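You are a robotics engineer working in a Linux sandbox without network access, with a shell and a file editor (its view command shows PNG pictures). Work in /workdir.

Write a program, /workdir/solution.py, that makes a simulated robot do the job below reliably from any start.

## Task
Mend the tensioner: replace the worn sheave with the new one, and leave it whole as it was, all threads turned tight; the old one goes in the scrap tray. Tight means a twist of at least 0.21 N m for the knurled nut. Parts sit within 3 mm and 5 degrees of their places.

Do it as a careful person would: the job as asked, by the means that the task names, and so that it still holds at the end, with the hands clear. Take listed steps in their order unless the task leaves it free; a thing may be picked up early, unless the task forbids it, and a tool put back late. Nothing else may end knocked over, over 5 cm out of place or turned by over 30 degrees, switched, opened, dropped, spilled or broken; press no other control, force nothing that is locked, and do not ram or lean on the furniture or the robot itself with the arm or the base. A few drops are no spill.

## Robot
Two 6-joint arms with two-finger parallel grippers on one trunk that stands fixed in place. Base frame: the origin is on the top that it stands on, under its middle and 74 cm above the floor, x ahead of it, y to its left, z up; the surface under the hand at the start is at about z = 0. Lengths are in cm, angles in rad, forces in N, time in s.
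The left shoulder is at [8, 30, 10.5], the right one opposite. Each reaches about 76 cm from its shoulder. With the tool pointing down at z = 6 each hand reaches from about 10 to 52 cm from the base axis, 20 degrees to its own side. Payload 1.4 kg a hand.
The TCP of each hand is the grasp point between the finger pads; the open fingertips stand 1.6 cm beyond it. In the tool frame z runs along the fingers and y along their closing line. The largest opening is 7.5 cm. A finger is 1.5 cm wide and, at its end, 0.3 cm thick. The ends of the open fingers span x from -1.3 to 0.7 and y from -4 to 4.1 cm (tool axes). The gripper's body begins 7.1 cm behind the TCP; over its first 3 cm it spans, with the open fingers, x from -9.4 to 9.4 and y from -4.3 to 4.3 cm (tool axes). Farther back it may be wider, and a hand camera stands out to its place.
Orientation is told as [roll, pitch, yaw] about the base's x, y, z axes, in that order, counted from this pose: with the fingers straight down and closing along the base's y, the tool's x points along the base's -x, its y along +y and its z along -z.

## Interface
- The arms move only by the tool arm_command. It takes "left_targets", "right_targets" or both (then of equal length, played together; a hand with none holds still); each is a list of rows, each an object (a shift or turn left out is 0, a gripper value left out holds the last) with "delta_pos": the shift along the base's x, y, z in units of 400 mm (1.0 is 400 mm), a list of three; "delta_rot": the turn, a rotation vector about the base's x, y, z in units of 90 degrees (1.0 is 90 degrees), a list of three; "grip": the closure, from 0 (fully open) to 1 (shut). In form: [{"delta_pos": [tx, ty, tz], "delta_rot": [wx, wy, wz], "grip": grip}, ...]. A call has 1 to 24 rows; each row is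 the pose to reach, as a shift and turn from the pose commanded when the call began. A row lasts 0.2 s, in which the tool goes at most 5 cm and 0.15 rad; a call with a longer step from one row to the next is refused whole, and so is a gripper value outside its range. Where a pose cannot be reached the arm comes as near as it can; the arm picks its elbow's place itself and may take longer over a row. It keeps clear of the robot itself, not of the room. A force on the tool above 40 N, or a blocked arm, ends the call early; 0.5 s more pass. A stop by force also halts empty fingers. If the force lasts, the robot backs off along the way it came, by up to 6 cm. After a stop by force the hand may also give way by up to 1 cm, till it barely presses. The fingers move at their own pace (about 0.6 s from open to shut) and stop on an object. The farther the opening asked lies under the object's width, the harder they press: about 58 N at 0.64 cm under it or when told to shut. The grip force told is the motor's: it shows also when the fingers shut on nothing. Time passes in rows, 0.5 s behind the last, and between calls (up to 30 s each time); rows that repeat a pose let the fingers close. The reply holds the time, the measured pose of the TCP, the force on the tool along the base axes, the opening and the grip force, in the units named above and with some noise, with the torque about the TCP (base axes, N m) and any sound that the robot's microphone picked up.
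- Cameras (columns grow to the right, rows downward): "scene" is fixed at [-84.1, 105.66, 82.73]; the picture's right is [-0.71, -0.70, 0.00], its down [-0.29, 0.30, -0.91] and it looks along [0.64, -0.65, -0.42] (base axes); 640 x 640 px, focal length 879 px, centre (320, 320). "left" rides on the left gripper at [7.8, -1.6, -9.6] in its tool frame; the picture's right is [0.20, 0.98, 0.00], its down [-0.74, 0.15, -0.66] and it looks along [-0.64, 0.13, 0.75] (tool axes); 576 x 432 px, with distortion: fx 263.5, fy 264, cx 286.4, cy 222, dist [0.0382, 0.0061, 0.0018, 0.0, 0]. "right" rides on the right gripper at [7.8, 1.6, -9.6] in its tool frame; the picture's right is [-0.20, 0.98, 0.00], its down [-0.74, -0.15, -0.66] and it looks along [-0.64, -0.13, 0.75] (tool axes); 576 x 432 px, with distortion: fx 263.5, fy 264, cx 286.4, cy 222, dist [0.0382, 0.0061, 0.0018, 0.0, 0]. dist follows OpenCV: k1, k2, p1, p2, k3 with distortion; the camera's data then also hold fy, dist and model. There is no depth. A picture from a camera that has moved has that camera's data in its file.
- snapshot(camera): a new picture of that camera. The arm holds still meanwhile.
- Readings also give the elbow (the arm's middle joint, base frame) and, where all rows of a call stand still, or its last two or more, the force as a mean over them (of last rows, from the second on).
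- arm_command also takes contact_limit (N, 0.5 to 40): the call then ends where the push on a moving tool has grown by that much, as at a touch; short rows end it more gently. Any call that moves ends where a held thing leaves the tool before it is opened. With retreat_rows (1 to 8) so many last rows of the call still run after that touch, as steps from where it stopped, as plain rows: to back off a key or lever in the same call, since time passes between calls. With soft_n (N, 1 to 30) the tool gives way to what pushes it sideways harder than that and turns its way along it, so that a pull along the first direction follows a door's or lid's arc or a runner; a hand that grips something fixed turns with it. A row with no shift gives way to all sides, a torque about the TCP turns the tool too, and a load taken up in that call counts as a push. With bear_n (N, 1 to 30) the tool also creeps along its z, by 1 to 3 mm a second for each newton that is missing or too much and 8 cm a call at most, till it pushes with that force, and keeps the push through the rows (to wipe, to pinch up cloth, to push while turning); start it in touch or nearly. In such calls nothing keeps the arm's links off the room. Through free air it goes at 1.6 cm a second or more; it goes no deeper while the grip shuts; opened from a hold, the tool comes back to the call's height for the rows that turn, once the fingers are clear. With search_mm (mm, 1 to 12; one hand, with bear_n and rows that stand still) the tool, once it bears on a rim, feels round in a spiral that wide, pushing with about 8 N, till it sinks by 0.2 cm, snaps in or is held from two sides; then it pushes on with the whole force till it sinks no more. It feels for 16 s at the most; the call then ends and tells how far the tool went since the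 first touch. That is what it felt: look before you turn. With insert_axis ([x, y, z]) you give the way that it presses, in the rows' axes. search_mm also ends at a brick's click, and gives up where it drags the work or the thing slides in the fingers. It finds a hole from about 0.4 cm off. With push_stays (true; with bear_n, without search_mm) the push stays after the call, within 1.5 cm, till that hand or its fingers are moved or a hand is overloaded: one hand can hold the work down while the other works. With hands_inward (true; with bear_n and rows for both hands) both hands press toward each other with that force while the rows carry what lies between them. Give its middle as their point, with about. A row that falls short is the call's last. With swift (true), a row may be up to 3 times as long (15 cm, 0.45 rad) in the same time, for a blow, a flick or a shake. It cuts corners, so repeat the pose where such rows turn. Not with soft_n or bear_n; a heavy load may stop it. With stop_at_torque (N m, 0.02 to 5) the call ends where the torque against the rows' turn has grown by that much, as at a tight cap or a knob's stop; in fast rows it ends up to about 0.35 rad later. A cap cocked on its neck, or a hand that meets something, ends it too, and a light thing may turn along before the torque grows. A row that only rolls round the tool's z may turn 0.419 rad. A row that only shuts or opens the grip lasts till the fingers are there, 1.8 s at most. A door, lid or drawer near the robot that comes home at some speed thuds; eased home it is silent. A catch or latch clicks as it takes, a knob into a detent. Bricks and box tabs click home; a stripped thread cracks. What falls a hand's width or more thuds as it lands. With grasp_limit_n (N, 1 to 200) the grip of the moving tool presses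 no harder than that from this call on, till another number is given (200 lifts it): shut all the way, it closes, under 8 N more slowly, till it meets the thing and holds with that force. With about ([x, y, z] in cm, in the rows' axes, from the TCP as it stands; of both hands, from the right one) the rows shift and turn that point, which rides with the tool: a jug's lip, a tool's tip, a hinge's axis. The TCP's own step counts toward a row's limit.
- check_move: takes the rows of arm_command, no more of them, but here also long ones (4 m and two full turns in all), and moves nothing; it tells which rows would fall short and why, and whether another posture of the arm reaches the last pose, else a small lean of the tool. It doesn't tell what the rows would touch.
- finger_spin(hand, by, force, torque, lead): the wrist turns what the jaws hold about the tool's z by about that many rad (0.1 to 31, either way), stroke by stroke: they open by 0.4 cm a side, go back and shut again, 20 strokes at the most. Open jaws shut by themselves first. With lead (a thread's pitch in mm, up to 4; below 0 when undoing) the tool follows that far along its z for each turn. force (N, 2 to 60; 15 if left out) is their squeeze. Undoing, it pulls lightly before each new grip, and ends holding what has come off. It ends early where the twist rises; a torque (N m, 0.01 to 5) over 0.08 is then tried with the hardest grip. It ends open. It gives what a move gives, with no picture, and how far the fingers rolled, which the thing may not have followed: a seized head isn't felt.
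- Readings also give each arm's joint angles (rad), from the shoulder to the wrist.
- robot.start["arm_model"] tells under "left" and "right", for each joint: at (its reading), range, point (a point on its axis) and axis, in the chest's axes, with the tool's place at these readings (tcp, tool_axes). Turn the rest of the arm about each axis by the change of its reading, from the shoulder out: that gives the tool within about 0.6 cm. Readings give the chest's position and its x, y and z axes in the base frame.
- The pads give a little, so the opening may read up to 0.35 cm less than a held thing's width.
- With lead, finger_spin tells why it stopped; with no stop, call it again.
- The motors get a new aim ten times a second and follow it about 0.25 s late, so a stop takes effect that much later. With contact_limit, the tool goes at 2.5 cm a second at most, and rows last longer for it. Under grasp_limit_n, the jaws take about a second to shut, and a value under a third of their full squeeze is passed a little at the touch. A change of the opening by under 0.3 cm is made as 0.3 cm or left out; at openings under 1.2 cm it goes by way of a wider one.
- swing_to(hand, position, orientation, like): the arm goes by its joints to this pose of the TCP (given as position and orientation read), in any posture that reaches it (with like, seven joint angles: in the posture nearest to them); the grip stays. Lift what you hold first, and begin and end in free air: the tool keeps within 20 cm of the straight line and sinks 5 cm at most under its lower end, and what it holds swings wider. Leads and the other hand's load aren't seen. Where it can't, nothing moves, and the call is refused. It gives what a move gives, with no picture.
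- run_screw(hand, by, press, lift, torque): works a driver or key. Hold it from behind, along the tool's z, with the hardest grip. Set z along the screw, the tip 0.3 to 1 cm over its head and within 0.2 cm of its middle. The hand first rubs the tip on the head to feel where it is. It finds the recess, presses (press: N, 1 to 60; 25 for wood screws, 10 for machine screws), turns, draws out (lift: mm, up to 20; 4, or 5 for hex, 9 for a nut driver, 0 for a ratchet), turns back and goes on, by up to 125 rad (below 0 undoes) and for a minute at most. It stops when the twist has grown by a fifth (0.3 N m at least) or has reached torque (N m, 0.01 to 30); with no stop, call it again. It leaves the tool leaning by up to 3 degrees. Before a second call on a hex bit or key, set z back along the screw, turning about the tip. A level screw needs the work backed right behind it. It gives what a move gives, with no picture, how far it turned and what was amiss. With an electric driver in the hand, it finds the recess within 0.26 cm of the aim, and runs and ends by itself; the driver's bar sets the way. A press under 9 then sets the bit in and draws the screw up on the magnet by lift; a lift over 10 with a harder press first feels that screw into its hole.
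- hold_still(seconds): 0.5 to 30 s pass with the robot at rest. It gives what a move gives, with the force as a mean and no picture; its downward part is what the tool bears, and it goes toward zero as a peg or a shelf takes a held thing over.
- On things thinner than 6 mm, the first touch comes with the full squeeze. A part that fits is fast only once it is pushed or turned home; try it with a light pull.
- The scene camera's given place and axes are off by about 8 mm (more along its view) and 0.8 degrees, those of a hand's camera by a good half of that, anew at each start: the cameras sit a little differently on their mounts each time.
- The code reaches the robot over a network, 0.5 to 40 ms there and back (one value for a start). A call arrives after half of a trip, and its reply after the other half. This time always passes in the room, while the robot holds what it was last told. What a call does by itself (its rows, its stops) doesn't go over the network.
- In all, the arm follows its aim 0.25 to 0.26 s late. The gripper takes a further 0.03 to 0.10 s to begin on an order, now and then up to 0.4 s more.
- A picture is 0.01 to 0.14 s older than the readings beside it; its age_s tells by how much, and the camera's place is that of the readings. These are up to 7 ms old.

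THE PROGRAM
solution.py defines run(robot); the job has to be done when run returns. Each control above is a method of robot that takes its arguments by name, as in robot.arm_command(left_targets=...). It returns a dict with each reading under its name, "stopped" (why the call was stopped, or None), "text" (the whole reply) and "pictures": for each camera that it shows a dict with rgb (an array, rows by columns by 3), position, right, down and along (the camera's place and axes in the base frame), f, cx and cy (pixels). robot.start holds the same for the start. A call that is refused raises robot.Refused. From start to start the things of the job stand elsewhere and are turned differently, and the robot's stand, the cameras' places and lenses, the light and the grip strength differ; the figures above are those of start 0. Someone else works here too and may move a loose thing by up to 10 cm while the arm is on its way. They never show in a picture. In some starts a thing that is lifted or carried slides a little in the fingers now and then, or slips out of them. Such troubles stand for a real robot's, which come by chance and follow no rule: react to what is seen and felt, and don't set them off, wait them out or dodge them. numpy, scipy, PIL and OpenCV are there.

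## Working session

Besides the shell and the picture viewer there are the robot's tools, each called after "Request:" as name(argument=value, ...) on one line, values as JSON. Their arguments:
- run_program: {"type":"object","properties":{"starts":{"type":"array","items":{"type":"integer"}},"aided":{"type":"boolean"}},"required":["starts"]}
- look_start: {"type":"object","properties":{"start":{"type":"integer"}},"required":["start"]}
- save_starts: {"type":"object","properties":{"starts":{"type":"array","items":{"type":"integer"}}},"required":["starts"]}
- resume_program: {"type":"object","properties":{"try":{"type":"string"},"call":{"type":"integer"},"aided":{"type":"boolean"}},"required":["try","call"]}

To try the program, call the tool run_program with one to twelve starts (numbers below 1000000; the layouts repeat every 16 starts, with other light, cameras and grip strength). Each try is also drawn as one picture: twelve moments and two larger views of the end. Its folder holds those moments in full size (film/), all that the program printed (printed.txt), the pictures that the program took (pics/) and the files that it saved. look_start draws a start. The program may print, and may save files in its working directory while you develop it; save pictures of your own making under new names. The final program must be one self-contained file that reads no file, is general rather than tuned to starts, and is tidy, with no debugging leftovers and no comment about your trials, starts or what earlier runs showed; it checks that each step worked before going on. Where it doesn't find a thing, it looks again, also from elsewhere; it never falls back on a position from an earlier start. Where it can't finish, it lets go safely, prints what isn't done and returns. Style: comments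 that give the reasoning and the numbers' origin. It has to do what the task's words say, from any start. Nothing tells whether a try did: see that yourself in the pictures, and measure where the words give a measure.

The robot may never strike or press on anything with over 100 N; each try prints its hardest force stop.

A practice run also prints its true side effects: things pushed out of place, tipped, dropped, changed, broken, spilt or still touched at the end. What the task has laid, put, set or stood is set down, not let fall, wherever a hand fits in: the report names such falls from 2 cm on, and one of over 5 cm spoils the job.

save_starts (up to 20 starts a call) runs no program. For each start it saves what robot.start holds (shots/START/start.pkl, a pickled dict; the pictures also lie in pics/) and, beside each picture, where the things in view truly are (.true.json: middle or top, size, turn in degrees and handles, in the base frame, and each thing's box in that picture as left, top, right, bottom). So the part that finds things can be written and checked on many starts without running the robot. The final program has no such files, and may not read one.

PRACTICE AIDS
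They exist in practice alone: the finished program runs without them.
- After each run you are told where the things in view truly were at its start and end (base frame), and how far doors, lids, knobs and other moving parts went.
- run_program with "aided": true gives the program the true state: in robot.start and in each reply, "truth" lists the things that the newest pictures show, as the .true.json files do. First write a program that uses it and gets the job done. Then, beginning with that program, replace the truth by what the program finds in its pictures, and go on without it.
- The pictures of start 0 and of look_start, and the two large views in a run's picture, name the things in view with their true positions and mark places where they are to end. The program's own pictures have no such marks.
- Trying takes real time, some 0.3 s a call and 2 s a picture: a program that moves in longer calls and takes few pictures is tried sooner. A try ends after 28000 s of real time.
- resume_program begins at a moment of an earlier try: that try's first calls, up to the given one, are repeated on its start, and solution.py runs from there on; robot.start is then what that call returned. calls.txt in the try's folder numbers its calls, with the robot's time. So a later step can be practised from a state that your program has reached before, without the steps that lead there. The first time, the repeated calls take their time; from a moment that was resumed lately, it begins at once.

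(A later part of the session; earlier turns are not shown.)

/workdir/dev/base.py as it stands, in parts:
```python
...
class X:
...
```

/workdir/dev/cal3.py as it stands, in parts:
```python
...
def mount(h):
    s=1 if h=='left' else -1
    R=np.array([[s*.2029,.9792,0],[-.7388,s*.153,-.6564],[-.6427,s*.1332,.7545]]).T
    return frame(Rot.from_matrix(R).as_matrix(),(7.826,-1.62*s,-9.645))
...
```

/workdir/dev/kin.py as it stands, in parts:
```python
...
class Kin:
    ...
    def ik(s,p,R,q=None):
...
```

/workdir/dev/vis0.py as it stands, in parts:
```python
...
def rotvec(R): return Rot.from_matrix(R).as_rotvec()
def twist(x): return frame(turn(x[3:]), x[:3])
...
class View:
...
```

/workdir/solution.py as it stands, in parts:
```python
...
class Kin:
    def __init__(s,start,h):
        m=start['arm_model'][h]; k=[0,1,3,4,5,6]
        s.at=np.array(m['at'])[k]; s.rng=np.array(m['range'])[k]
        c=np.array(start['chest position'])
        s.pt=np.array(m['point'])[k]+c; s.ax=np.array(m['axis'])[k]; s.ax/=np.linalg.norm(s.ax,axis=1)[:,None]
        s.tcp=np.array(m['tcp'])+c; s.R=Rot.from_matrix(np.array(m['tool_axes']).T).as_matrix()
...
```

View /workdir/pics/m.png

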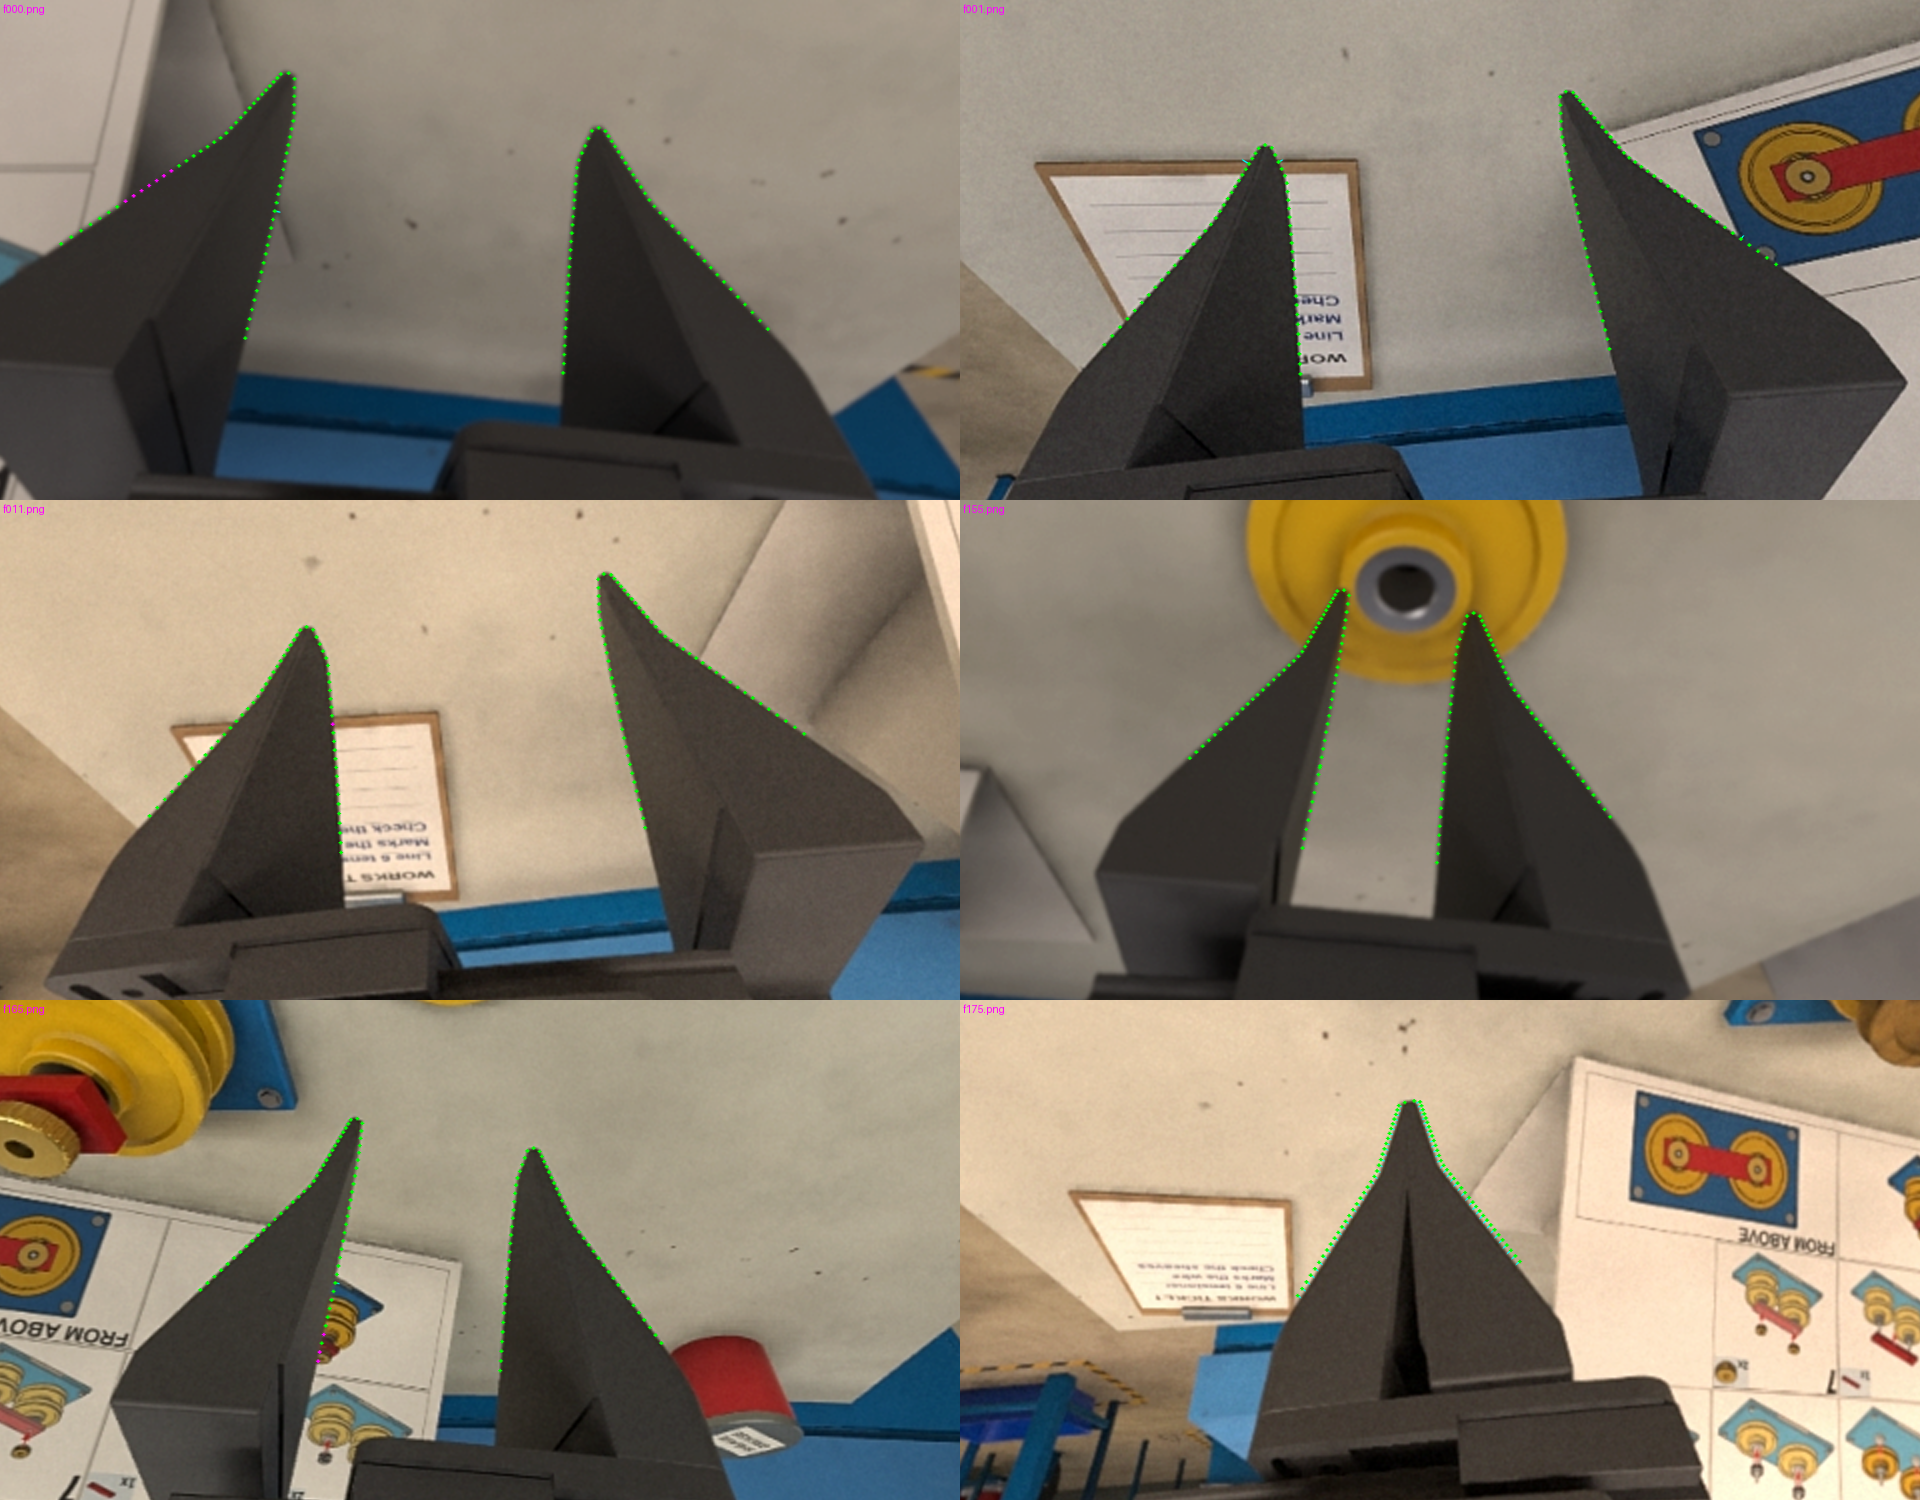

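```bash
cd /workdir && cat > dev/cal4.py <<'EOF'
import sys; sys.path.insert(0,'dev')
from cal3 import *
from kin import Kin
np.set_printoptions(suppress=True,linewidth=200)
data=pickle.load(open('dev/cal1.pkl','rb')); D,Ts=pickle.load(open('dev/cal2.pkl','rb')); F,X=pickle.load(open('dev/cal3.pkl','rb'))
for i,((l,c,_),T) in enumerate(zip(data,Ts)):
    s=0 if i<11 else 5; h=l['cam']
    k=Kin(pickle.load(open(f'shots/{s}/start.pkl','rb')),h)
    Tr=View(l['pic']).T@inv(mount(h)); Tt=at(0,0,.14)@T@inv(mount(h)@twist(X[s,h]))
    q0=np.array(l['read'][h+'_joint angles'])[[0,1,3,4,5,6]]
    qr,_=k.ik(Tr[:3,3],Tr[:3,:3],q0); qt,_=k.ik(Tt[:3,3],Tt[:3,:3],q0)
    print(s,h,q0.round(2),'q-ik',np.degrees(qr-q0).round(1),'delta',np.degrees(qt-qr).round(2),'dp',(Tt-Tr)[:3,3].round(2),'dr',np.degrees(rotvec(Tt[:3,:3]@Tr[:3,:3].T)).round(1))
EOF
python3 dev/cal4.py
```

```text
0 right [ 0.94 -0.05  1.65  1.29  1.57  0.  ] q-ik [ 0.2  0.1 -0.2 -0.  -0.1  0. ] delta [ 1.7  -1.03  1.05 -1.77 -0.2  -2.42] dp [-0.4   0.62  0.03] dr [ 1.2 -1.4  4.1]
0 right [0.98 0.34 1.27 1.36 1.57 0.  ] q-ik [ 0.1  0.1 -0.3  0.2 -0.1 -0. ] delta [ 1.   -1.22  2.05 -2.74 -0.43 -2.94] dp [-0.24  0.59 -0.17] dr [ 1.5 -1.2  4. ]
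0 right [0.98 0.45 1.2  1.44 1.57 0.  ] q-ik [ 0.1  0.1 -0.1  0.1 -0.1 -0. ] delta [ 1.04 -1.01  1.84 -2.69 -0.53 -3.07] dp [-0.24  0.67 -0.25] dr [ 1.7 -0.8  4.1]
0 right [0.89 0.39 1.3  1.41 1.57 0.88] q-ik [-0.   0.2 -0.1 -0.1 -0.1 -0. ] delta [ 1.11 -1.02  1.65 -2.4  -0.62 -3.19] dp [-0.5   0.5  -0.12] dr [ 1.7 -0.8  4.3]
0 right [ 1.04  0.43  1.24  1.42  1.57 -0.53] q-ik [ 0.1  0.  -0.2  0.  -0.2  0. ] delta [ 1.18 -0.49  1.31 -2.36 -0.56 -2.82] dp [-0.3   0.92 -0.34] dr [ 1.5 -0.4  4. ]
0 right [ 1.    0.14  1.61  1.35  1.57 -0.  ] q-ik [ 0.1  0.1 -0.  -0.1 -0.1  0.1] delta [ 1.55 -0.71  1.02 -2.09 -0.65 -2.84] dp [-0.37  0.76 -0.18] dr [ 1.8 -0.6  4.4]
0 right [ 0.99 -0.3   2.1   0.83  1.56  0.  ] q-ik [ 0.1  0.1 -0.1 -0.  -0.1  0. ] delta [ 1.91 -0.88  0.67 -1.41  0.31 -2.84] dp [-0.38  0.55  0.21] dr [ 0.5 -2.3  4.2]
0 right [ 1.01 -0.66  2.56  0.46  1.57  0.  ] q-ik [ 0.   0.1 -0.1 -0.2 -0.1 -0. ] delta [ 3.09 -1.16  0.42 -0.87  1.45 -2.65] dp [-0.53  0.52  0.4 ] dr [-0.1 -3.3  3.9]
0 right [ 0.78 -0.16  1.82  1.31  1.57 -0.  ] q-ik [ 0.1  0.1 -0.1 -0.1 -0.1  0.1] delta [ 1.98 -1.52  1.19 -1.87 -0.37 -2.45] dp [-0.35  0.66  0.04] dr [ 1.5 -1.6  4.5]
0 left [ 0.78  0.09  1.62  1.34  1.57 -0.  ] q-ik [-0.  -0.1  0.2  0.   0.1  0.1] delta [ 1.35 -1.54  1.43 -2.21  0.78  1.1 ] dp [-0.16 -0.55  0.04] dr [-1.2 -2.1 -0.2]
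0 left [ 0.78 -0.09  1.85  1.3   1.58 -0.01] q-ik [ 0.  -0.   0.1  0.1 -0.   0.1] delta [ 1.6  -1.43  0.85 -1.58  0.78  1.34] dp [-0.18 -0.53  0.11] dr [-1.1 -2.  -0.2]
5 right [ 1.05 -0.01  1.6   1.29  1.57  0.  ] q-ik [ 0.  -0.1  0.1 -0.  -0.   0. ] delta [ 2.52 -1.43  1.21 -2.43  1.3   3.04] dp [-0.76  0.92  0.19] dr [ 2.2 -1.6 -0.8]
5 right [ 1.11 -0.23  1.93  0.93  1.57  0.  ] q-ik [-0.1 -0.   0.1  0.  -0.2  0.1] delta [ 2.82 -1.27  0.87 -2.03  1.88  2.76] dp [-0.83  0.82  0.4 ] dr [ 2.2 -1.2 -0.5]
5 right [ 1.2  -0.43  2.17  0.61  1.57  0.  ] q-ik [-0.1 -0.  -0.1  0.1 -0.1  0.1] delta [ 3.03 -1.31  0.85 -1.96  2.36  2.17] dp [-0.92  0.64  0.56] dr [ 2.3 -0.9 -0.2]
5 left [ 0.22 -0.16  1.82  1.32  1.57  0.  ] q-ik [ 0.1  0.1 -0.1  0.1 -0.   0.1] delta [-1.81  3.66 -2.07  3.26 -0.38 -2.21] dp [-0.12  0.8  -0.36] dr [ 0.9  4.8 -0.4]
```

```bash
cd /workdir && mkdir -p src && cat > src/a_geometry.py <<'EOF'
import numpy as np
import cv2
from scipy.spatial import ConvexHull
from scipy.spatial.transform import Rotation

# ---------------------------------------------------------------- poses (4 x 4, cm and rad)
DEG = np.pi / 180
UP = np.array([0., 0., 1.])
DOWN = np.diag([-1., 1., -1.])      # the tool's axes at orientation [0, 0, 0]


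def frame(R=np.eye(3), p=(0, 0, 0)):
    T = np.eye(4)
    T[:3, :3], T[:3, 3] = R, p
    return T


def inv(T):
    return frame(T[:3, :3].T, -T[:3, :3].T @ T[:3, 3])


def apply(T, points):
    return np.asarray(points) @ T[:3, :3].T + T[:3, 3]


def turn(vector):
    return Rotation.from_rotvec(vector).as_matrix()


def rotvec(R):
    return Rotation.from_matrix(R).as_rotvec()


def twist(x):
    return frame(turn(x[3:]), x[:3])


def untwist(T):
    return np.r_[T[:3, 3], rotvec(T[:3, :3])]


def at(x, y, z=0., yaw=0.):
    return frame(turn([0, 0, yaw]), (x, y, z))


def gap(A, B):
    """Shift and turn, in base axes, that take pose A to pose B."""
    return np.r_[B[:3, 3] - A[:3, 3], rotvec(B[:3, :3] @ A[:3, :3].T)]


def moved(T, x):
    """Pose T shifted by x[:3] and turned about its own origin by x[3:], in base axes."""
    return frame(turn(x[3:]) @ T[:3, :3], T[:3, 3] + x[:3])


def raised(T, dz):
    return at(0, 0, dz) @ T


def yaw_of(T):
    return np.arctan2(-T[0, 1], T[1, 1])


def wrap(angle, period=2 * np.pi):
    return (angle + period / 2) % period - period / 2


def norm(v):
    return float(np.linalg.norm(v))


EOF
cat > src/b_vision.py <<'EOF'
# ---------------------------------------------------------------- colours
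TABLE, BLUE, YELLOW, BROWN, RED, BRASS, BLACK, STEEL, GREY, FINGER, HOLE = range(11)
PAINT = np.array([
    [0, 0, -.05, .02, .025, .25],
    [-.27, -.33, -.8, .08, .08, .35],
    [.11, .36, -.3, .04, .08, .25],
    [.14, .21, -.8, .04, .06, .3],
    [.55, .26, -.85, .12, .08, .3],
    [.11, .26, -.8, .07, .08, .45],
    [0, 0, -1.6, .06, .06, .45],
    [-.01, -.03, -.6, .03, .04, .45],
    [-.01, -.03, -.65, .02, .025, .3],
    [0, 0, -1.25, .04, .04, .3],
    [.07, .15, -1.6, .08, .12, .45]])


def tone(colour):
    total = colour.sum(-1) + 0.15
    r, g, b = np.moveaxis(colour, -1, 0)
    return np.stack([(r - g) / total, ((r + g) / 2 - b) / total, np.log(total / 3.15)], -1)


def likeness(tones, material):
    paint = PAINT[material]
    off = (((tones - paint[..., :3]) / paint[..., 3:]) ** 2).sum(-1)
    return (1 + off / 5) ** -4 / paint[..., 3:].prod(-1)


# ---------------------------------------------------------------- shapes
class Solid:
    """A rigid shape: upright cylinders (x, y, z0, z1, radius, material) and convex hulls."""

    def __init__(self, cylinders=(), hulls=()):
        self.cylinders = np.array(cylinders, float).reshape(-1, 6)
        self.materials = [int(m) for m in self.cylinders[:, 5]] + [m for _, m in hulls]
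        self.hulls = []
        for corners, _ in hulls:
            hull = ConvexHull(np.array(corners, float))
            planes = hull.equations
            ridges = [(*np.delete(hull.simplices[i], k), i, j)
                      for i, row in enumerate(hull.neighbors) for k, j in enumerate(row)
                      if i < j and planes[i, :3] @ planes[j, :3] < 0.99999]
            ridges = np.array(ridges)
            self.hulls.append((np.unique(planes.round(6), axis=0), hull.points[ridges[:, :2]],
                               planes[ridges[:, 2:]]))

    def hits(self, eye, rays):
        """How far along each ray each piece is met (inf: not at all)."""
        x, y, z0, z1, r = self.cylinders.T[:5, :, None]
        ox, oy = eye[0] - x, eye[1] - y
        flat = rays[:, 0] ** 2 + rays[:, 1] ** 2 + 1e-12
        mid = -(ox * rays[:, 0] + oy * rays[:, 1]) / flat
        half = np.sqrt(np.maximum(mid ** 2 - (ox ** 2 + oy ** 2 - r ** 2) / flat, 0))
        ends = (np.array([z0, z1]) - eye[2]) / (rays[:, 2] + 1e-12)
        enter, leave = [np.maximum(mid - half, ends.min(0))], [np.minimum(mid + half, ends.max(0))]
        for planes, _, _ in self.hulls:
            rate = planes[:, :3] @ rays.T + 1e-12
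            t = -(planes[:, :3] @ eye + planes[:, 3])[:, None] / rate
            enter.append(np.where(rate < 0, t, -np.inf).max(0)[None])
            leave.append(np.where(rate > 0, t, np.inf).min(0)[None])
        enter, leave = np.concatenate(enter), np.concatenate(leave)
        return np.where((enter < leave) & (enter > 0), enter, np.inf)

    def outline(self, eye, pitch):
        """Rows (point, tangent, piece) on each piece's silhouette, `pitch` rad apart."""
        rows = []

        def line(a, b, piece):
            n = max(1, int(norm(b - a) / (pitch * norm((a + b) / 2 - eye))))
            s = (np.arange(n)[:, None] + 0.5) / n
            rows.append(np.c_[a + s * (b - a), np.tile(np.r_[b - a, piece], (n, 1))])

        for piece, (x, y, z0, z1, r, _) in enumerate(self.cylinders):
            v = eye[:2] - (x, y)
            n = max(10, int(2 * np.pi * r / (pitch * norm(eye - (x, y, z1)))))
            a = np.arange(n) * 2 * np.pi / n
            ring = np.c_[np.cos(a), np.sin(a)]
            for z, face_seen in ((z0, eye[2] < z0), (z1, eye[2] > z1)):
                c = ring[(ring @ v > r) != face_seen]
                one = np.ones(len(c))
                rows.append(np.c_[c * r + (x, y), z * one, -c[:, 1], c[:, 0], 0 * one, piece * one])
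            if norm(v) > r and z1 - z0 > 0.15:
                for side in (-1, 1):
                    a = np.arctan2(v[1], v[0]) + side * np.arccos(r / norm(v))
                    foot = np.array([x + r * np.cos(a), y + r * np.sin(a), z0])
                    line(foot, foot + (z1 - z0) * UP, piece)
        for piece, (_, ridges, faces) in enumerate(self.hulls, len(self.cylinders)):
            seen = faces[..., :3] @ eye + faces[..., 3] > 0
            for a, b in ridges[seen[:, 0] != seen[:, 1]]:
                line(a, b, piece)
        return np.concatenate(rows)


def box(hx, hy, z0, z1, x=0., y=0.):
    return [(x + a * hx, y + b * hy, z) for a in (-1, 1) for b in (-1, 1) for z in (z0, z1)]


# ---------------------------------------------------------------- pictures
class View:
    """A picture with its lens; colours are taken relative to the pale bench top."""

    def __init__(self, picture):
        rgb = picture['rgb']
        self.size = np.array(rgb.shape[1::-1])
        self.focal = np.array([picture['f'], picture.get('fy', picture['f'])])
        self.centre = np.array([picture['cx'], picture['cy']])
        self.dist = np.array(picture.get('dist', np.zeros(5)), float)
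        axes = np.array([picture['right'], picture['down'], picture['along']]).T
        self.pose = frame(Rotation.from_matrix(axes).as_matrix(), picture['position'])
        some = rgb[::4, ::4].reshape(-1, 3).astype(float)
        pale = some[(np.ptp(some, axis=1) < 0.3 * some.max(1)) & (some.mean(1) > 100)]
        self.white = np.median(pale, 0) if len(pale) > 100 else np.full(3, 170.)
        self.rgb = (rgb / self.white).astype(np.float32)
        self._maps = None

    def pixels(self, points):
        """Where points, given in the camera's axes, show (OpenCV's lens model)."""
        x, y = np.moveaxis(points[..., :2] / np.maximum(points[..., 2:], 1e-3), -1, 0)
        k1, k2, p1, p2, k3 = self.dist
        r2 = x * x + y * y
        k = 1 + r2 * (k1 + r2 * (k2 + r2 * k3))
        u = x * k + 2 * p1 * x * y + p2 * (r2 + 2 * x * x)
        v = y * k + p1 * (r2 + 2 * y * y) + 2 * p2 * x * y
        return np.stack([u, v], -1) * self.focal + self.centre

    def inside(self, uv, margin=0):
        return ((uv >= margin) & (uv <= self.size - 1 - margin)).all(-1)

    def shows(self, materials, uv):
        """0 to 1: how well the picture at uv agrees with the materials."""
        if self._maps is None:
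            tones = tone(cv2.GaussianBlur(self.rgb, (0, 0), 0.8))
            like = np.stack([likeness(tones, m) for m in range(len(PAINT))]).astype(np.float32)
            self._maps = np.stack([cv2.blur(m, (3, 3)) for m in like / (like + 20)])
        u, v = np.moveaxis(np.clip(uv, 0, self.size - 1).round().astype(int), -1, 0)
        return self._maps[materials, v, u] * self.inside(uv)


def first_hit(bodies, rays):
    """Index of the piece that each camera ray meets first; -1 for none."""
    depth = np.concatenate([solid.hits(inv(T)[:3, 3], rays @ T[:3, :3]) for solid, T in bodies])
    return np.where(np.isfinite(depth.min(0)), depth.argmin(0), -1)


class Edges:
    """The points at which bodies (solid, pose in the camera) should show a change of colour."""

    def __init__(self, view, bodies, wanted, pitch=4):
        focal = view.focal[0]
        first = np.cumsum([0] + [len(solid.materials) for solid, _ in bodies])
        rows = []
        for i in wanted:
            solid, T = bodies[i]
            o = solid.outline(inv(T)[:3, 3], pitch / focal)
            rows.append(np.c_[apply(T, o[:, :3]), o[:, 3:6] @ T[:3, :3].T, o[:, 6] + first[i],
                              np.full(len(o), i), o[:, :3]])
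        rows = np.concatenate(rows)
        rows = rows[(rows[:, 2] > 1) & view.inside(view.pixels(rows[:, :3]), 4)]
        materials = np.array([m for solid, _ in bodies for m in solid.materials] + [TABLE])
        ray = rows[:, :3] / rows[:, 2:3]
        along = rows[:, 3:5] - ray[:, :2] * rows[:, 5:6]
        out = np.c_[-along[:, 1], along[:, 0], np.zeros(len(rows))]
        out /= focal * np.linalg.norm(out, axis=1)[:, None] + 1e-12     # one pixel across the edge
        a, b = first_hit(bodies, ray - 0.05 * out), first_hit(bodies, ray + 0.05 * out)
        flip = b == rows[:, 6]
        out[flip] *= -1
        a, b = np.where(flip, b, a), np.where(flip, a, b)
        keep = np.flatnonzero((a == rows[:, 6]) & (materials[a] != materials[b]))
        for piece, side in ((a, -2.5), (b, 2.5)):       # a second edge this near would blur into it
            keep = keep[materials[first_hit(bodies, ray[keep] + side * out[keep])] == materials[piece[keep]]]
        self.body, self.local = rows[keep, 7].astype(int), rows[keep, 8:]
        self.inner, self.outer = materials[a[keep]], materials[b[keep]]
        self.uv = view.pixels(ray[keep])
        normal = view.pixels(ray[keep] + out[keep]) - self.uv
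        self.normal = normal / np.linalg.norm(normal, axis=1)[:, None]

    def measure(self, view, reach):
        """Offsets (px) to the picture's edges within `reach`, and which of them were found."""
        if not len(self.uv):
            return np.zeros(0), np.zeros(0, bool)
        s = np.arange(-reach - 4, reach + 4.01, 0.5)
        uv = self.uv[:, None] + self.normal[:, None] * s[:, None]
        colours = cv2.remap(view.rgb, uv.astype(np.float32), None, cv2.INTER_LINEAR,
                            borderMode=cv2.BORDER_REPLICATE)
        tones = tone(colours)
        a, b = likeness(tones, self.inner[:, None]), likeness(tones, self.outer[:, None])
        # Outside, a colour that is neither's (the leaflet, the room) counts half.
        weight = view.inside(uv) / (a + b + 3)
        a, b = np.cumsum(a * weight, 1), np.cumsum((b + 1.5) * weight, 1)
        j, n = np.arange(8, len(s) - 8), np.arange(len(uv))
        score = np.minimum(a[:, j - 1] - a[:, j - 7], b[:, j + 6] - b[:, j]) / 6
        best = (score - 0.15 * (s[j] / reach) ** 2).argmax(1)
        # The steepest change from the one side's colour to the other's gives the fraction of a pixel.
        window = colours[n[:, None], j[best, None] + np.arange(-7, 8)]
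        step = window[:, 10:14].mean(1) - window[:, 1:5].mean(1)
        slope = cv2.GaussianBlur(((window[:, 2:] - window[:, :-2]) * step[:, None]).sum(-1), (5, 1), 1)
        peak = slope[:, 2:-2].argmax(1) + 2
        lo, mid, hi = slope[n, peak - 1], slope[n, peak], slope[n, peak + 1]
        fraction = np.clip((lo - hi) / np.minimum(2 * (lo + hi - 2 * mid), -1e-9), -1, 1)
        found = (score[n, best] > 0.4) & (mid >= np.maximum(lo, hi)) & (np.linalg.norm(step, axis=1) > 0.1)
        return s[j[best]] + (peak - 6 + fraction) / 2, found


class Body:
    """A solid in a fit. Its pose is in the base frame, or in the tool's if it is `carried`.
    `spread` (6, own axes) frees the pose; `used` tells whether its edges count."""

    def __init__(self, solid, pose, carried=False, spread=None, used=True):
        self.solid, self.pose, self.carried, self.spread, self.used = solid, pose, carried, spread, used
        self.expected = self.matched = 0


def fit(view, tool, mount, spread, bodies, reaches=(6, 3, 2)):
    """Gauss-Newton fit of the tool's pose and of the free bodies to the picture's edges."""
    free = [b for b in bodies if b.spread is not None]
    priors = [tool] + [b.pose for b in free]
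    stiff = 1 / np.concatenate([spread] + [b.spread for b in free]) ** 2
    wanted = [i for i, b in enumerate(bodies) if b.used]

    def in_camera():
        return [inv(mount) @ (b.pose if b.carried else inv(tool) @ b.pose) for b in bodies]

    def points(poses):
        T = np.array(poses)[edges.body]
        return np.einsum('nij,nj->ni', T[:, :3, :3], edges.local) + T[:, :3, 3], T[:, :3, :3]

    for reach in reaches:
        edges = Edges(view, list(zip([b.solid for b in bodies], in_camera())), wanted)
        offset, found = edges.measure(view, reach)
        seen = edges.uv + edges.normal * offset[:, None]
        fixed = ~np.array([b.carried for b in bodies])[edges.body]
        for _ in range(4):
            P, R = points(in_camera())
            miss = ((view.pixels(P) - seen) * edges.normal).sum(1)
            slope = np.c_[edges.normal, -(edges.normal * P[:, :2]).sum(1) / P[:, 2]] * view.focal[0] / P[:, 2:]
            g = slope @ mount[:3, :3].T
            columns = [-np.c_[g, np.cross(apply(mount, P), g)] * fixed[:, None]]
            g = np.einsum('nij,ni->nj', R, slope)
            columns += [np.c_[g, np.cross(edges.local, g)] * (edges.body == bodies.index(b))[:, None] for b in free]
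            J = np.hstack(columns)
            # Neighbouring points err together, so each counts as if it were good to 0.7 px only.
            weight = found / (1 + (miss / (reach / 4)) ** 2) / 0.7 ** 2
            drift = np.concatenate([untwist(inv(a) @ b) for a, b in zip(priors, [tool] + [b.pose for b in free])])
            H = J.T @ (J * weight[:, None]) + np.diag(stiff)
            x = -np.linalg.solve(H, J.T @ (weight * miss) + stiff * drift).reshape(-1, 6)
            tool = tool @ twist(x[0])
            for b, step in zip(free, x[1:]):
                b.pose = b.pose @ twist(step)
    for i, b in enumerate(bodies):
        own = edges.body == i
        b.expected, b.matched = own.sum(), (own & found & (abs(miss) < 1.2)).sum()
    DBG.fit(view, edges, -miss, found, seen)
    return tool, np.sqrt(np.diag(np.linalg.inv(H)))[:6]


def rough_turn(view, bodies, reach=50):
    """The turn of the camera that lays the bodies' edges roughly on their colours."""
    edges = Edges(view, bodies[0], bodies[1], pitch=8)
    if len(edges.uv) < 10:
        return np.eye(3)
    grid = np.mgrid[-reach:reach + 1:2, -reach:reach + 1:2].reshape(2, -1).T
    best = []
    for roll in np.arange(-6, 7, 3) * DEG:
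        score = 1
        for side, material in ((-3, edges.inner), (3, edges.outer)):
            uv = (edges.uv + side * edges.normal - view.centre) @ turn(roll * UP)[:2, :2].T + view.centre
            score = score * view.shows(material, uv + grid[:, None])
        score = score.mean(1)
        best.append((score.max(), roll, *(grid[score.argmax()] / view.focal)))
    _, roll, du, dv = max(best)
    return (turn([-dv, du, 0]) @ turn(roll * UP)).T


EOF
cat > src/c_shapes.py <<'EOF'
# ---------------------------------------------------------------- the parts' drawings
POST_Y = 5.5
LOWER_Z, SHEAVE_Z, SPACER_Z, BAR_Z, NUT_Z, STUD_TOP = 1.83, 5.16, 7.53, 8.47, 9.46, 10.4


def sheave_shape(paint):
    return Solid([(0, 0, .04, .25, 4.5, paint), (0, 0, 1.03, 1.22, 4.5, paint), (0, 0, 0, 1.23, 3.9, paint),
                  (0, 0, .01, 2.36, 1.78, paint), (0, 0, 2.36, 2.362, 1.3, STEEL)])


SHEAVE, WORN = sheave_shape(YELLOW), sheave_shape(BROWN)
SPACER = Solid([(0, 0, 0, .92, 1.34, BLACK)])
NUT = Solid([(0, 0, 0, .53, .8, BRASS), (0, 0, .53, 1.38, 1.46, BRASS), (0, 0, 1.38, 1.382, .42, HOLE)])
BAR = Solid([], [(box(1.49, 7.49, 0, .97), RED)])
PLATE = Solid(
    [(a * 4.9, b * 10.4, 1.2, top, r, STEEL) for a in (-1, 1) for b in (-1, 1) for top, r in ((1.3, .65), (1.58, .46))]
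    + [(0, b * POST_Y, 1.2, top, r, STEEL) for b in (-1, 1) for top, r in ((8.4, .75), (STUD_TOP, .4))],
    [(box(5.98, 11.48, .15, 1.) + box(5.78, 11.28, 0, 1.2), BLUE)])

FINGER_CUTS = [(.62, -.59, 1.49, .27, 0, .27, 0), (.63, -2.89, -1.2, .74, .06, .36, .06),
               (.64, -4.1, -2.5, 1.27, .37, .67, .17), (.65, -5.8, -4.88, 2.25, .45, 1., .05),
               (.65, -6., -5.6, 2.45, .6, 2., .6)]


def finger_shape(opening):
    cuts = [[(near, t, z) for t in (a, b)] + [(far, t, z) for t in (c, d)] for near, far, z, a, b, c, d in FINGER_CUTS]
    return Solid([], [([(x, side * (opening / 2 + t), z) for x, t, z in lower + upper], FINGER)
                      for side in (-1, 1) for lower, upper in zip(cuts[:2], cuts[1:3])]), \
        Solid([], [([(x, side * (opening / 2 + t), z) for x, t, z in sum(cuts[2:], [])], FINGER) for side in (-1, 1)]
              + [(box(3.2, 7.2, -9, -5.6, x=-2.6), FINGER)])


EOF
cat > src/d_arm.py <<'EOF'
# ---------------------------------------------------------------- an arm
JOINTS = [0, 1, 3, 4, 5, 6]


class Arm:
    def __init__(self, robot, name):
        self.robot, self.name, self.side = robot, name, 1 if name == 'left' else -1
        start = robot.start
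        model, chest = start['arm_model'][name], np.array(start['chest position'])
        self.home, self.limits = np.array(model['at'])[JOINTS], np.array(model['range'])[JOINTS]
        self.points, self.axes = np.array(model['point'])[JOINTS] + chest, np.array(model['axis'])[JOINTS]
        self.axes /= np.linalg.norm(self.axes, axis=1)[:, None]
        self.rest = frame(Rotation.from_matrix(np.array(model['tool_axes']).T).as_matrix(), model['tcp'] + chest)
        self.foot = self.points[0, :2]
        self.take(start)
        self.aim = self.read
        self.told_mount = self.mount = inv(self.read) @ View(start['pictures'][name]).pose
        self.error = np.zeros(6)
        self.held = None

    def take(self, reply):
        n = self.name
        self.reply = reply
        self.read = frame(Rotation.from_euler('xyz', reply[n + '_orientation']).as_matrix() @ DOWN, reply[n + '_position'])
        self.joints = np.array(reply[n + '_joint angles'])[JOINTS]
        self.opening = reply[n + '_grip_width']
        self.force = np.array(reply[n + '_ft_force'])

    @property
    def pose(self):
        return moved(self.read, self.error)

    def as_read(self, T):
        return moved(T, -self.error)

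    def forward(self, q):
        T, columns = np.eye(4), []
        for point, axis, R in zip(self.points, self.axes, turn(self.axes * (q - self.home)[:, None])):
            columns.append((apply(T, point), T[:3, :3] @ axis))
            T = T @ frame(R, point - R @ point)
        T = T @ self.rest
        point, axis = np.array(columns).transpose(1, 0, 2)
        return T, np.c_[np.cross(axis, T[:3, 3] - point), axis].T

    def solve(self, T):
        scale = np.array([1, 1, 1, 20, 20, 20])
        heading = np.arctan2(*(T[:2, 3] - self.foot)[::-1])
        q = self.home.copy()
        q[0] = heading * self.axes[0, 2]
        q[5] = wrap(yaw_of(T) - heading) * self.axes[5, 2]
        for _ in range(40):
            now, J = self.forward(q)
            miss, J = gap(now, T) * scale, J * scale[:, None]
            if norm(miss) < 0.005:
                return q
            step = np.linalg.solve(J.T @ J + 0.5 * np.eye(6), J.T @ miss)
            q += step * min(1, 0.4 / abs(step).max())
        return None

    def slack(self, T):
        q = self.solve(self.as_read(T))
        return -1 if q is None else np.minimum(q - self.limits[:, 0], self.limits[:, 1] - q).min()

    def heading(self, point):
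        return np.arctan2(*(np.asarray(point)[:2] - self.foot)[::-1])

    def facing(self, point, tilt=0., spin=0.):
        return frame(turn(self.heading(point) * UP) @ turn([0, -tilt, 0]) @ turn(spin * UP) @ DOWN, point)

    def send(self, aims, grip=None, **options):
        for i in range(0, len(aims), 24):
            rows = []
            for T in aims[i:i + 24]:
                x = gap(self.aim, T)
                rows.append({'delta_pos': (x[:3] / 40).tolist(), 'delta_rot': (x[3:] / (np.pi / 2)).tolist()})
                if grip is not None:
                    rows[-1]['grip'] = grip
            self.take(self.robot.arm_command(**{self.name + '_targets': rows}, **options))
            short = bool(self.reply['stopped']) or 'out of reach' in self.reply['text']
            self.aim = self.read if short or 'bear_n' in options or 'soft_n' in options else T
            DBG.sent(self, T, options)
            if short:
                return False
        return True

    def line(self, aim, step=2., hold=0):
        x = gap(self.aim, aim)
        n = int(np.ceil(max(norm(x[:3]) / step, norm(x[3:]) / 0.1, 1e-9)))
        return [moved(self.aim, x * k / n) for k in range(1, n + 1)] + [aim] * hold

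    def go(self, T, step=2., hold=0, grip=None, **options):
        return self.send(self.line(self.as_read(T), step, hold), grip, **options)

    def swing(self, T, grip=None):
        a, b = self.solve(self.aim), self.solve(self.as_read(T))
        path = [self.forward(a + (b - a) * s)[0] for s in np.linspace(0, 1, 11)]
        steps = np.array([gap(p, q) for p, q in zip(path, path[1:])])
        n = int(np.ceil(10 * max(np.linalg.norm(steps[:, :3], axis=1).max() / 3, np.linalg.norm(steps[:, 3:], axis=1).max() / 0.12, 1e-9)))
        return self.send([self.forward(a + (b - a) * k / n)[0] for k in range(1, n + 1)], grip)

    def grip(self, opening, **options):
        return self.send([self.aim], float(np.clip(1 - opening / 7.5, 0, 1)), **options)


EOF
cat > dev/dbg.py <<'EOF'
import pickle, os, time
np.set_printoptions(suppress=True, linewidth=200, precision=2)
class DBG:
    n=0; last=None; pics=True; robot=None
    @staticmethod
    def fit(view,edges,off,found,seen): DBG.last=(view,edges,off,found,seen)
    @staticmethod
    def draw(tag='',sc=2,path=None):
        view,e,off,found,seen=DBG.last
        im=cv2.resize(np.clip(view.rgb*view.white,0,255).astype(np.uint8)[:,:,::-1],None,fx=sc,fy=sc,interpolation=cv2.INTER_CUBIC)
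        for u,s,n,o,g in zip(e.uv,seen,e.normal,off,found):
            p=s-n*o
            q=tuple(np.round(((p+.5)*sc-.5)*16).astype(int))
            cv2.circle(im,q,18,((0,255,0) if abs(o)<1.2 else (255,255,0)) if g else (255,0,255),-1,cv2.LINE_AA,4)
        if path: cv2.imwrite(path,im); return
        os.makedirs('fit',exist_ok=True)
        cv2.imwrite(f'fit/{DBG.n:03d}_{tag}.jpg',im,[cv2.IMWRITE_JPEG_QUALITY,85]); DBG.n+=1
    @staticmethod
    def extra(r): return [l for l in r['text'].split('\n') if not (l.startswith(('t:','left_','right_','chest')) or 'joints allow' in l)]
    @staticmethod
    def sent(arm,T,options):
        x=gap(T,arm.read)
        print(f"   [{arm.robot._n}] t={arm.reply['t']} {arm.name[0]} pos",arm.pose[:3,3],'lag',x[:3],np.degrees(x[3:]).round(1),'F',arm.force,'w',arm.opening,arm.reply[arm.name+'_finger_force'],options or '',arm.reply['stopped'] or '',DBG.extra(arm.reply) or '')
    @staticmethod
    def truth(r,*names):
        for t in r.get('truth') or []:
            if t['name'] in names: print('      truth',t['name'],t['centre'],'yaw',t['yaw'],'tilt',t['tilt'])
EOF
cat > dev/exp4.py <<'EOF'
class Thing:
    def __init__(s,name,solid,pose): s.name,s.solid,s.pose=name,solid,pose
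class X:
    def __init__(s,robot):
        s.robot=robot; s.arms={h:Arm(robot,h) for h in('left','right')}
        b=[t for t in robot.start['truth'] if t['name']=='tie bar'][0]['centre']
        W=s.W=at(b[0],b[1]); s.things={'plate':Thing('plate',PLATE,W),'bar':Thing('bar',BAR,W@at(0,0,BAR_Z))}
        for k,side in(('L',1),('R',-1)):
            for n,so,z in(('low',SHEAVE,LOWER_Z),('mid',SPACER,LOWER_Z+2.39),('up',SHEAVE if side>0 else WORN,SHEAVE_Z),('spacer',SPACER,SPACER_Z),('nut',NUT,NUT_Z)):
                s.things[n+k]=Thing(n+k,so,W@at(0,side*POST_Y,z))
        for h,a in s.arms.items():
            v=View(robot.start['pictures'][h]); tips,rest=finger_shape(a.opening)
            bs=[Body(tips,np.eye(4)),Body(rest,np.eye(4),used=False)]
            a.mount,sd=fit(v,a.told_mount,np.eye(4),np.array([.25,.25,.5,.003,.003,.003]),bs,(20,12,6,3,2))
            print(h,'mount',untwist(inv(a.told_mount)@a.mount),bs[0].matched,bs[0].expected,sd)
    def look(s,a,rough=False,tag='',free={}):
        r=s.robot.snapshot(camera=a.name); s.snap=r; v=View(r['pictures'][a.name])
        tips,rest=finger_shape(a.opening)
        names=list(s.things)
        bs=[Body(t.solid,t.pose,carried=t is a.held,spread=free.get(n)) for n,t in s.things.items()]+[Body(tips,np.eye(4),True,used=False),Body(rest,np.eye(4),True,used=False)]
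        T=a.pose
        if rough:
            R=rough_turn(v,([(b.solid,inv(a.mount)@(b.pose if b.carried else inv(T)@b.pose)) for b in bs],range(len(names))))
            T=T@a.mount@frame(R)@inv(a.mount)
        T,sd=fit(v,T,a.mount,np.array([1,1,1,.05,.05,.05]),bs,(10,6,4,2,2) if rough else (6,3,2))
        for n,b in zip(names,bs): s.things[n].pose=b.pose
        a.error=gap(a.read,T); DBG.draw(tag)
        print('  look',DBG.n-1,tag,'pos',T[:3,3].round(3),'err',a.error[:3].round(3),np.degrees(a.error[3:]),'sd',sd[:3].round(3),sum(b.matched for b in bs),sum(b.expected for b in bs),{n:(int(b.matched),int(b.expected)) for n,b in zip(names,bs) if n in free})
        return T
def checkpoint(x,name):
    r=x.robot; x.robot=None
    for a in x.arms.values(): a.robot=None
    pickle.dump(x,open(f'ck_{name}.pkl','wb')); x.robot=r
    for a in x.arms.values(): a.robot=r
    print('CHECKPOINT',name,r._n)
def restore(robot,path):
    x=pickle.load(open('/workdir/runs/'+path,'rb')); x.robot=robot
    for a in x.arms.values(): a.robot=robot
    return x
EOF
cat > dev/main.py <<'EOF'
def run(robot):
    x=X(robot); a=x.arms['right']
    n=x.things['nutR'].pose[:3,3]
    a.swing(a.facing([28,-25,16],10*DEG))
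    a.swing(a.facing(n+[0,0,6.5],12*DEG)); x.look(a,True)
    T=a.facing(n+[0,0,4.0])
    a.go(T); x.look(a)
    a.go(T); x.look(a)
    for k in range(3):
        a.send([a.aim]*3); x.look(a)
    for d in ([.1,0,0],[.1,0,0],[.1,0,0],[.1,0,0],[-.1,0,0],[-.1,0,0],[-.1,0,0],[-.1,0,0],[0,.1,0],[0,.1,0],[0,.1,0],[0,-.1,0],[0,-.1,0],[0,-.1,0],[0,0,-.1],[0,0,-.1],[0,0,-.1],[0,0,.1],[0,0,.1],[0,0,.1]):
        print(d); a.send([moved(a.aim,np.r_[d,0,0,0])]); x.look(a)
    print('dither')
    for d in ([.5,0,0],[0,.5,0],[-.5,0,0],[0,-.5,0]):
        c=moved(a.aim,np.r_[d,0,0,0])
        a.send([moved(c,np.r_[np.array([np.cos(k*2.1),np.sin(k*2.1),0])*0.3*(1-k/8),0,0,0]) for k in range(9)]); x.look(a)
    a.go(T); x.look(a)
    a.grip(4.2); x.look(a)
    T=a.facing(n+[0,0,1.85]); a.go(T,step=.5,hold=2); x.look(a)
    checkpoint(x,'atnut')
    for k in range(3):
        r=robot.finger_spin(hand='right',by=-6,force=30,lead=-1.25); a.take(r); a.aim=a.read
        print(r['text']); x.look(a,free={'nutR':np.array([.01,.01,.3,1e-4,1e-4,1e-4])}); print(x.things['nutR'].pose[:3,3]); DBG.truth(x.snap,'knurled nut')
EOF
cat > dev/mk.sh <<'EOF'
#!/bin/sh
cat src/a_geometry.py dev/dbg.py src/b_vision.py src/c_shapes.py src/d_arm.py dev/exp4.py dev/main.py > solution.py
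EOF
chmod +x dev/mk.sh; dev/mk.sh; python3 -c "
import pickle,solution as S
class R: pass
r=R(); r.start=pickle.load(open('shots/0/start.pkl','rb')); r.start['truth']=[{'name':'tie bar','centre':[25.5,5,9]}]
x=S.X(r); a=x.arms['right']; print(a.solve(a.facing([25.5,-.5,13])), a.solve(a.facing([25.5,-.5,13],0,1.5)), x.arms['left'].solve(x.arms['left'].facing([25.5,10,13],0,-1.5)))
"
```

```text
left mount [ 0.15  0.34  0.22  0.   -0.    0.  ] 101 103 [0.04 0.03 0.02 0.   0.   0.  ]
right mount [-0.08 -0.04 -0.1   0.    0.    0.  ] 98 100 [0.04 0.03 0.02 0.   0.   0.  ]
[ 0.99  0.51  1.17  1.47  1.57 -0.  ] [ 1.11  0.34  1.41  1.39  1.57 -1.38] [ 0.95  0.05  1.75  1.34  1.57 -1.35]
```

Request:
run_program(starts=[0], aided=true)

```text
start 0: the program crashed; ended at 41 s after 67 calls; force stops 0; side effects: sb bar is still touched; picture: runs/008_start0/film.png
truly, at the start (base frame, cm): sheave middle [25.5, 10.5, 3.0], turned -90.0 degrees; sheave middle [25.5, -0.5, 3.0], turned -90.0 degrees; sheave middle [25.5, 10.5, 6.3], turned -90.0 degrees; shaft spacer middle [25.5, 10.5, 8.0], turned -90.0 degrees; sheave middle [23.2, 32.9, 1.2], turned 83.0 degrees; shaft spacer middle [25.5, -0.5, 8.0], turned -90.0 degrees; tie bar middle [25.5, 5.0, 9.0], turned -90.0 degrees; knurled nut middle [25.5, 10.5, 10.2], turned -90.0 degrees; knurled nut middle [25.5, -0.5, 10.2], turned -90.0 degrees; worn sheave middle [25.5, -0.5, 6.3], turned -90.0 degrees; scrap top [21.2, -21.8, 0.4], turned -73.0 degrees; scrap tray middle [21.2, -21.8, 1.6], turned -73.0 degrees; repair clipboard middle [58.0, -43.0, 0.6], turned -99.0 degrees; tensioner leaflet middle [53.3, 1.0, 13.3], turned -78.0 degrees
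truly, at the end (base frame, cm): sheave middle [25.5, 10.5, 3.0], turned -90.0 degrees; sheave middle [25.5, -0.5, 3.0], turned -90.0 degrees; sheave middle [25.5, 10.5, 6.3], turned -90.0 degrees; shaft spacer middle [25.5, 10.5, 8.0], turned -90.0 degrees; sheave middle [23.2, 32.9, 1.2], turned 83.0 degrees; shaft spacer middle [25.5, -0.5, 8.0], turned -90.0 degrees; tie bar middle [25.5, 5.0, 9.0], turned -90.0 degrees; knurled nut middle [25.5, 10.5, 10.2], turned -90.0 degrees; knurled nut middle [25.5, -0.5, 10.2], turned -90.0 degrees; worn sheave middle [25.5, -0.5, 6.3], turned -90.0 degrees; scrap top [21.2, -21.8, 0.4], turned -73.0 degrees; scrap tray middle [21.2, -21.8, 1.6], turned -73.0 degrees; tensioner leaflet middle [53.3, 1.0, 13.3], turned -78.0 degrees
os [25.36 -0.76 12.72] err [-0.25  0.78 -0.34] [ 2.36 -0.42  4.09] sd [0.01 0.01 0.01] 397 427 {}
[0, 0, 0.1]
   [53] t=27.3 r pos [25.43 -0.68 12.94] lag [-0.14 -0.1  -0.46] [0.3 0.1 0. ] F [-0.4 -1.4 -1.1] w 7.49 0.2   
  look 25  pos [25.42 -0.67 12.91] err [-0.26  0.79 -0.37] [ 2.22 -0.38  3.97] sd [0.01 0.01 0.01] 398 420 {}
dither
   [55] t=29.7 r pos [25.83 -0.63 13.19] lag [-0.23 -0.06 -0.18] [ 0.6 -0.2  0.1] F [-1.7 -2.3 -0.8] w 7.49 0.1   
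  look 26  pos [25.8  -0.65 13.25] err [-0.29  0.77 -0.31] [ 2.28 -0.39  4.06] sd [0.01 0.01 0.01] 366 389 {}
   [57] t=32.2 r pos [25.85 -0.23 12.98] lag [-0.18 -0.14 -0.45] [ 0.4 -0.  -0.1] F [ 0.7  0.6 -0.4] w 7.49 0.0   
  look 27  pos [25.9  -0.27 12.96] err [-0.24  0.73 -0.33] [ 2.24 -0.39  4.02] sd [0.01 0.01 0.01] 364 392 {}
   [59] t=34.6 r pos [25.37 -0.28 13.01] lag [-0.21 -0.15 -0.4 ] [ 0.3 -0.1 -0.1] F [-0.1 -0.7  0. ] w 7.49 0.0   
  look 28  pos [25.34 -0.26 13.01] err [-0.27  0.75 -0.33] [ 2.25 -0.28  4.  ] sd [0.01 0.01 0.01] 389 418 {}
   [61] t=37.1 r pos [25.32 -0.69 13.1 ] lag [-0.24 -0.08 -0.31] [ 0.2 -0.  -0.1] F [-1.5 -1.5 -0.6] w 7.49 0.1   
  look 29  pos [25.26 -0.69 13.1 ] err [-0.32  0.75 -0.33] [ 2.29 -0.29  4.16] sd [0.01 0.01 0.01] 394 417 {}
   [63] t=37.9 r pos [25.28 -0.65 13.16] lag [-0.22 -0.15 -0.3 ] [ 0.2  0.2 -0.3] F [-1.9 -3.1 -2. ] w 7.49 0.1   
  look 30  pos [25.37 -0.65 13.19] err [-0.23  0.75 -0.3 ] [ 2.16 -0.35  4.02] sd [0.01 0.01 0.01] 389 414 {}
   [65] t=39.0 r pos [25.42 -0.62 13.14] lag [-0.17 -0.12 -0.35] [ 0.2 -0.  -0.1] F [-0.3 -1.2 -1.4] w 4.2 0.1   
  look 31  pos [25.43 -0.65 13.12] err [-0.22  0.72 -0.32] [ 2.23 -0.29  3.95] sd [0.01 0.01 0.01] 389 417 {}
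   [67] t=41.0 r pos [25.36 -0.64 11.07] lag [-0.14 -0.14 -0.24] [-0.1  0.2 -0. ] F [3.3 3.7 2.2] w 4.2 0.0   
  look 32  pos [25.35 -0.68 11.07] err [-0.23  0.69 -0.32] [ 2.1  -0.29  3.91] sd [0.01 0.01 0.01] 391 419 {}
Traceback (most recent call last):
  File "solution.py", line 566, in run
    checkpoint(x,'atnut')
    ~~~~~~~~~~^^^^^^^^^^^
  File "solution.py", line 540, in checkpoint
    pickle.dump(x,open(f'ck_{name}.pkl','wb')); x.robot=r
    ~~~~~~~~~~~^^^^^^^^^^^^^^^^^^^^^^^^^^^^^^^
_pickle.PicklingError: Can't pickle <class '<run_path>.X'>: import of module '<run_path>' failed
```

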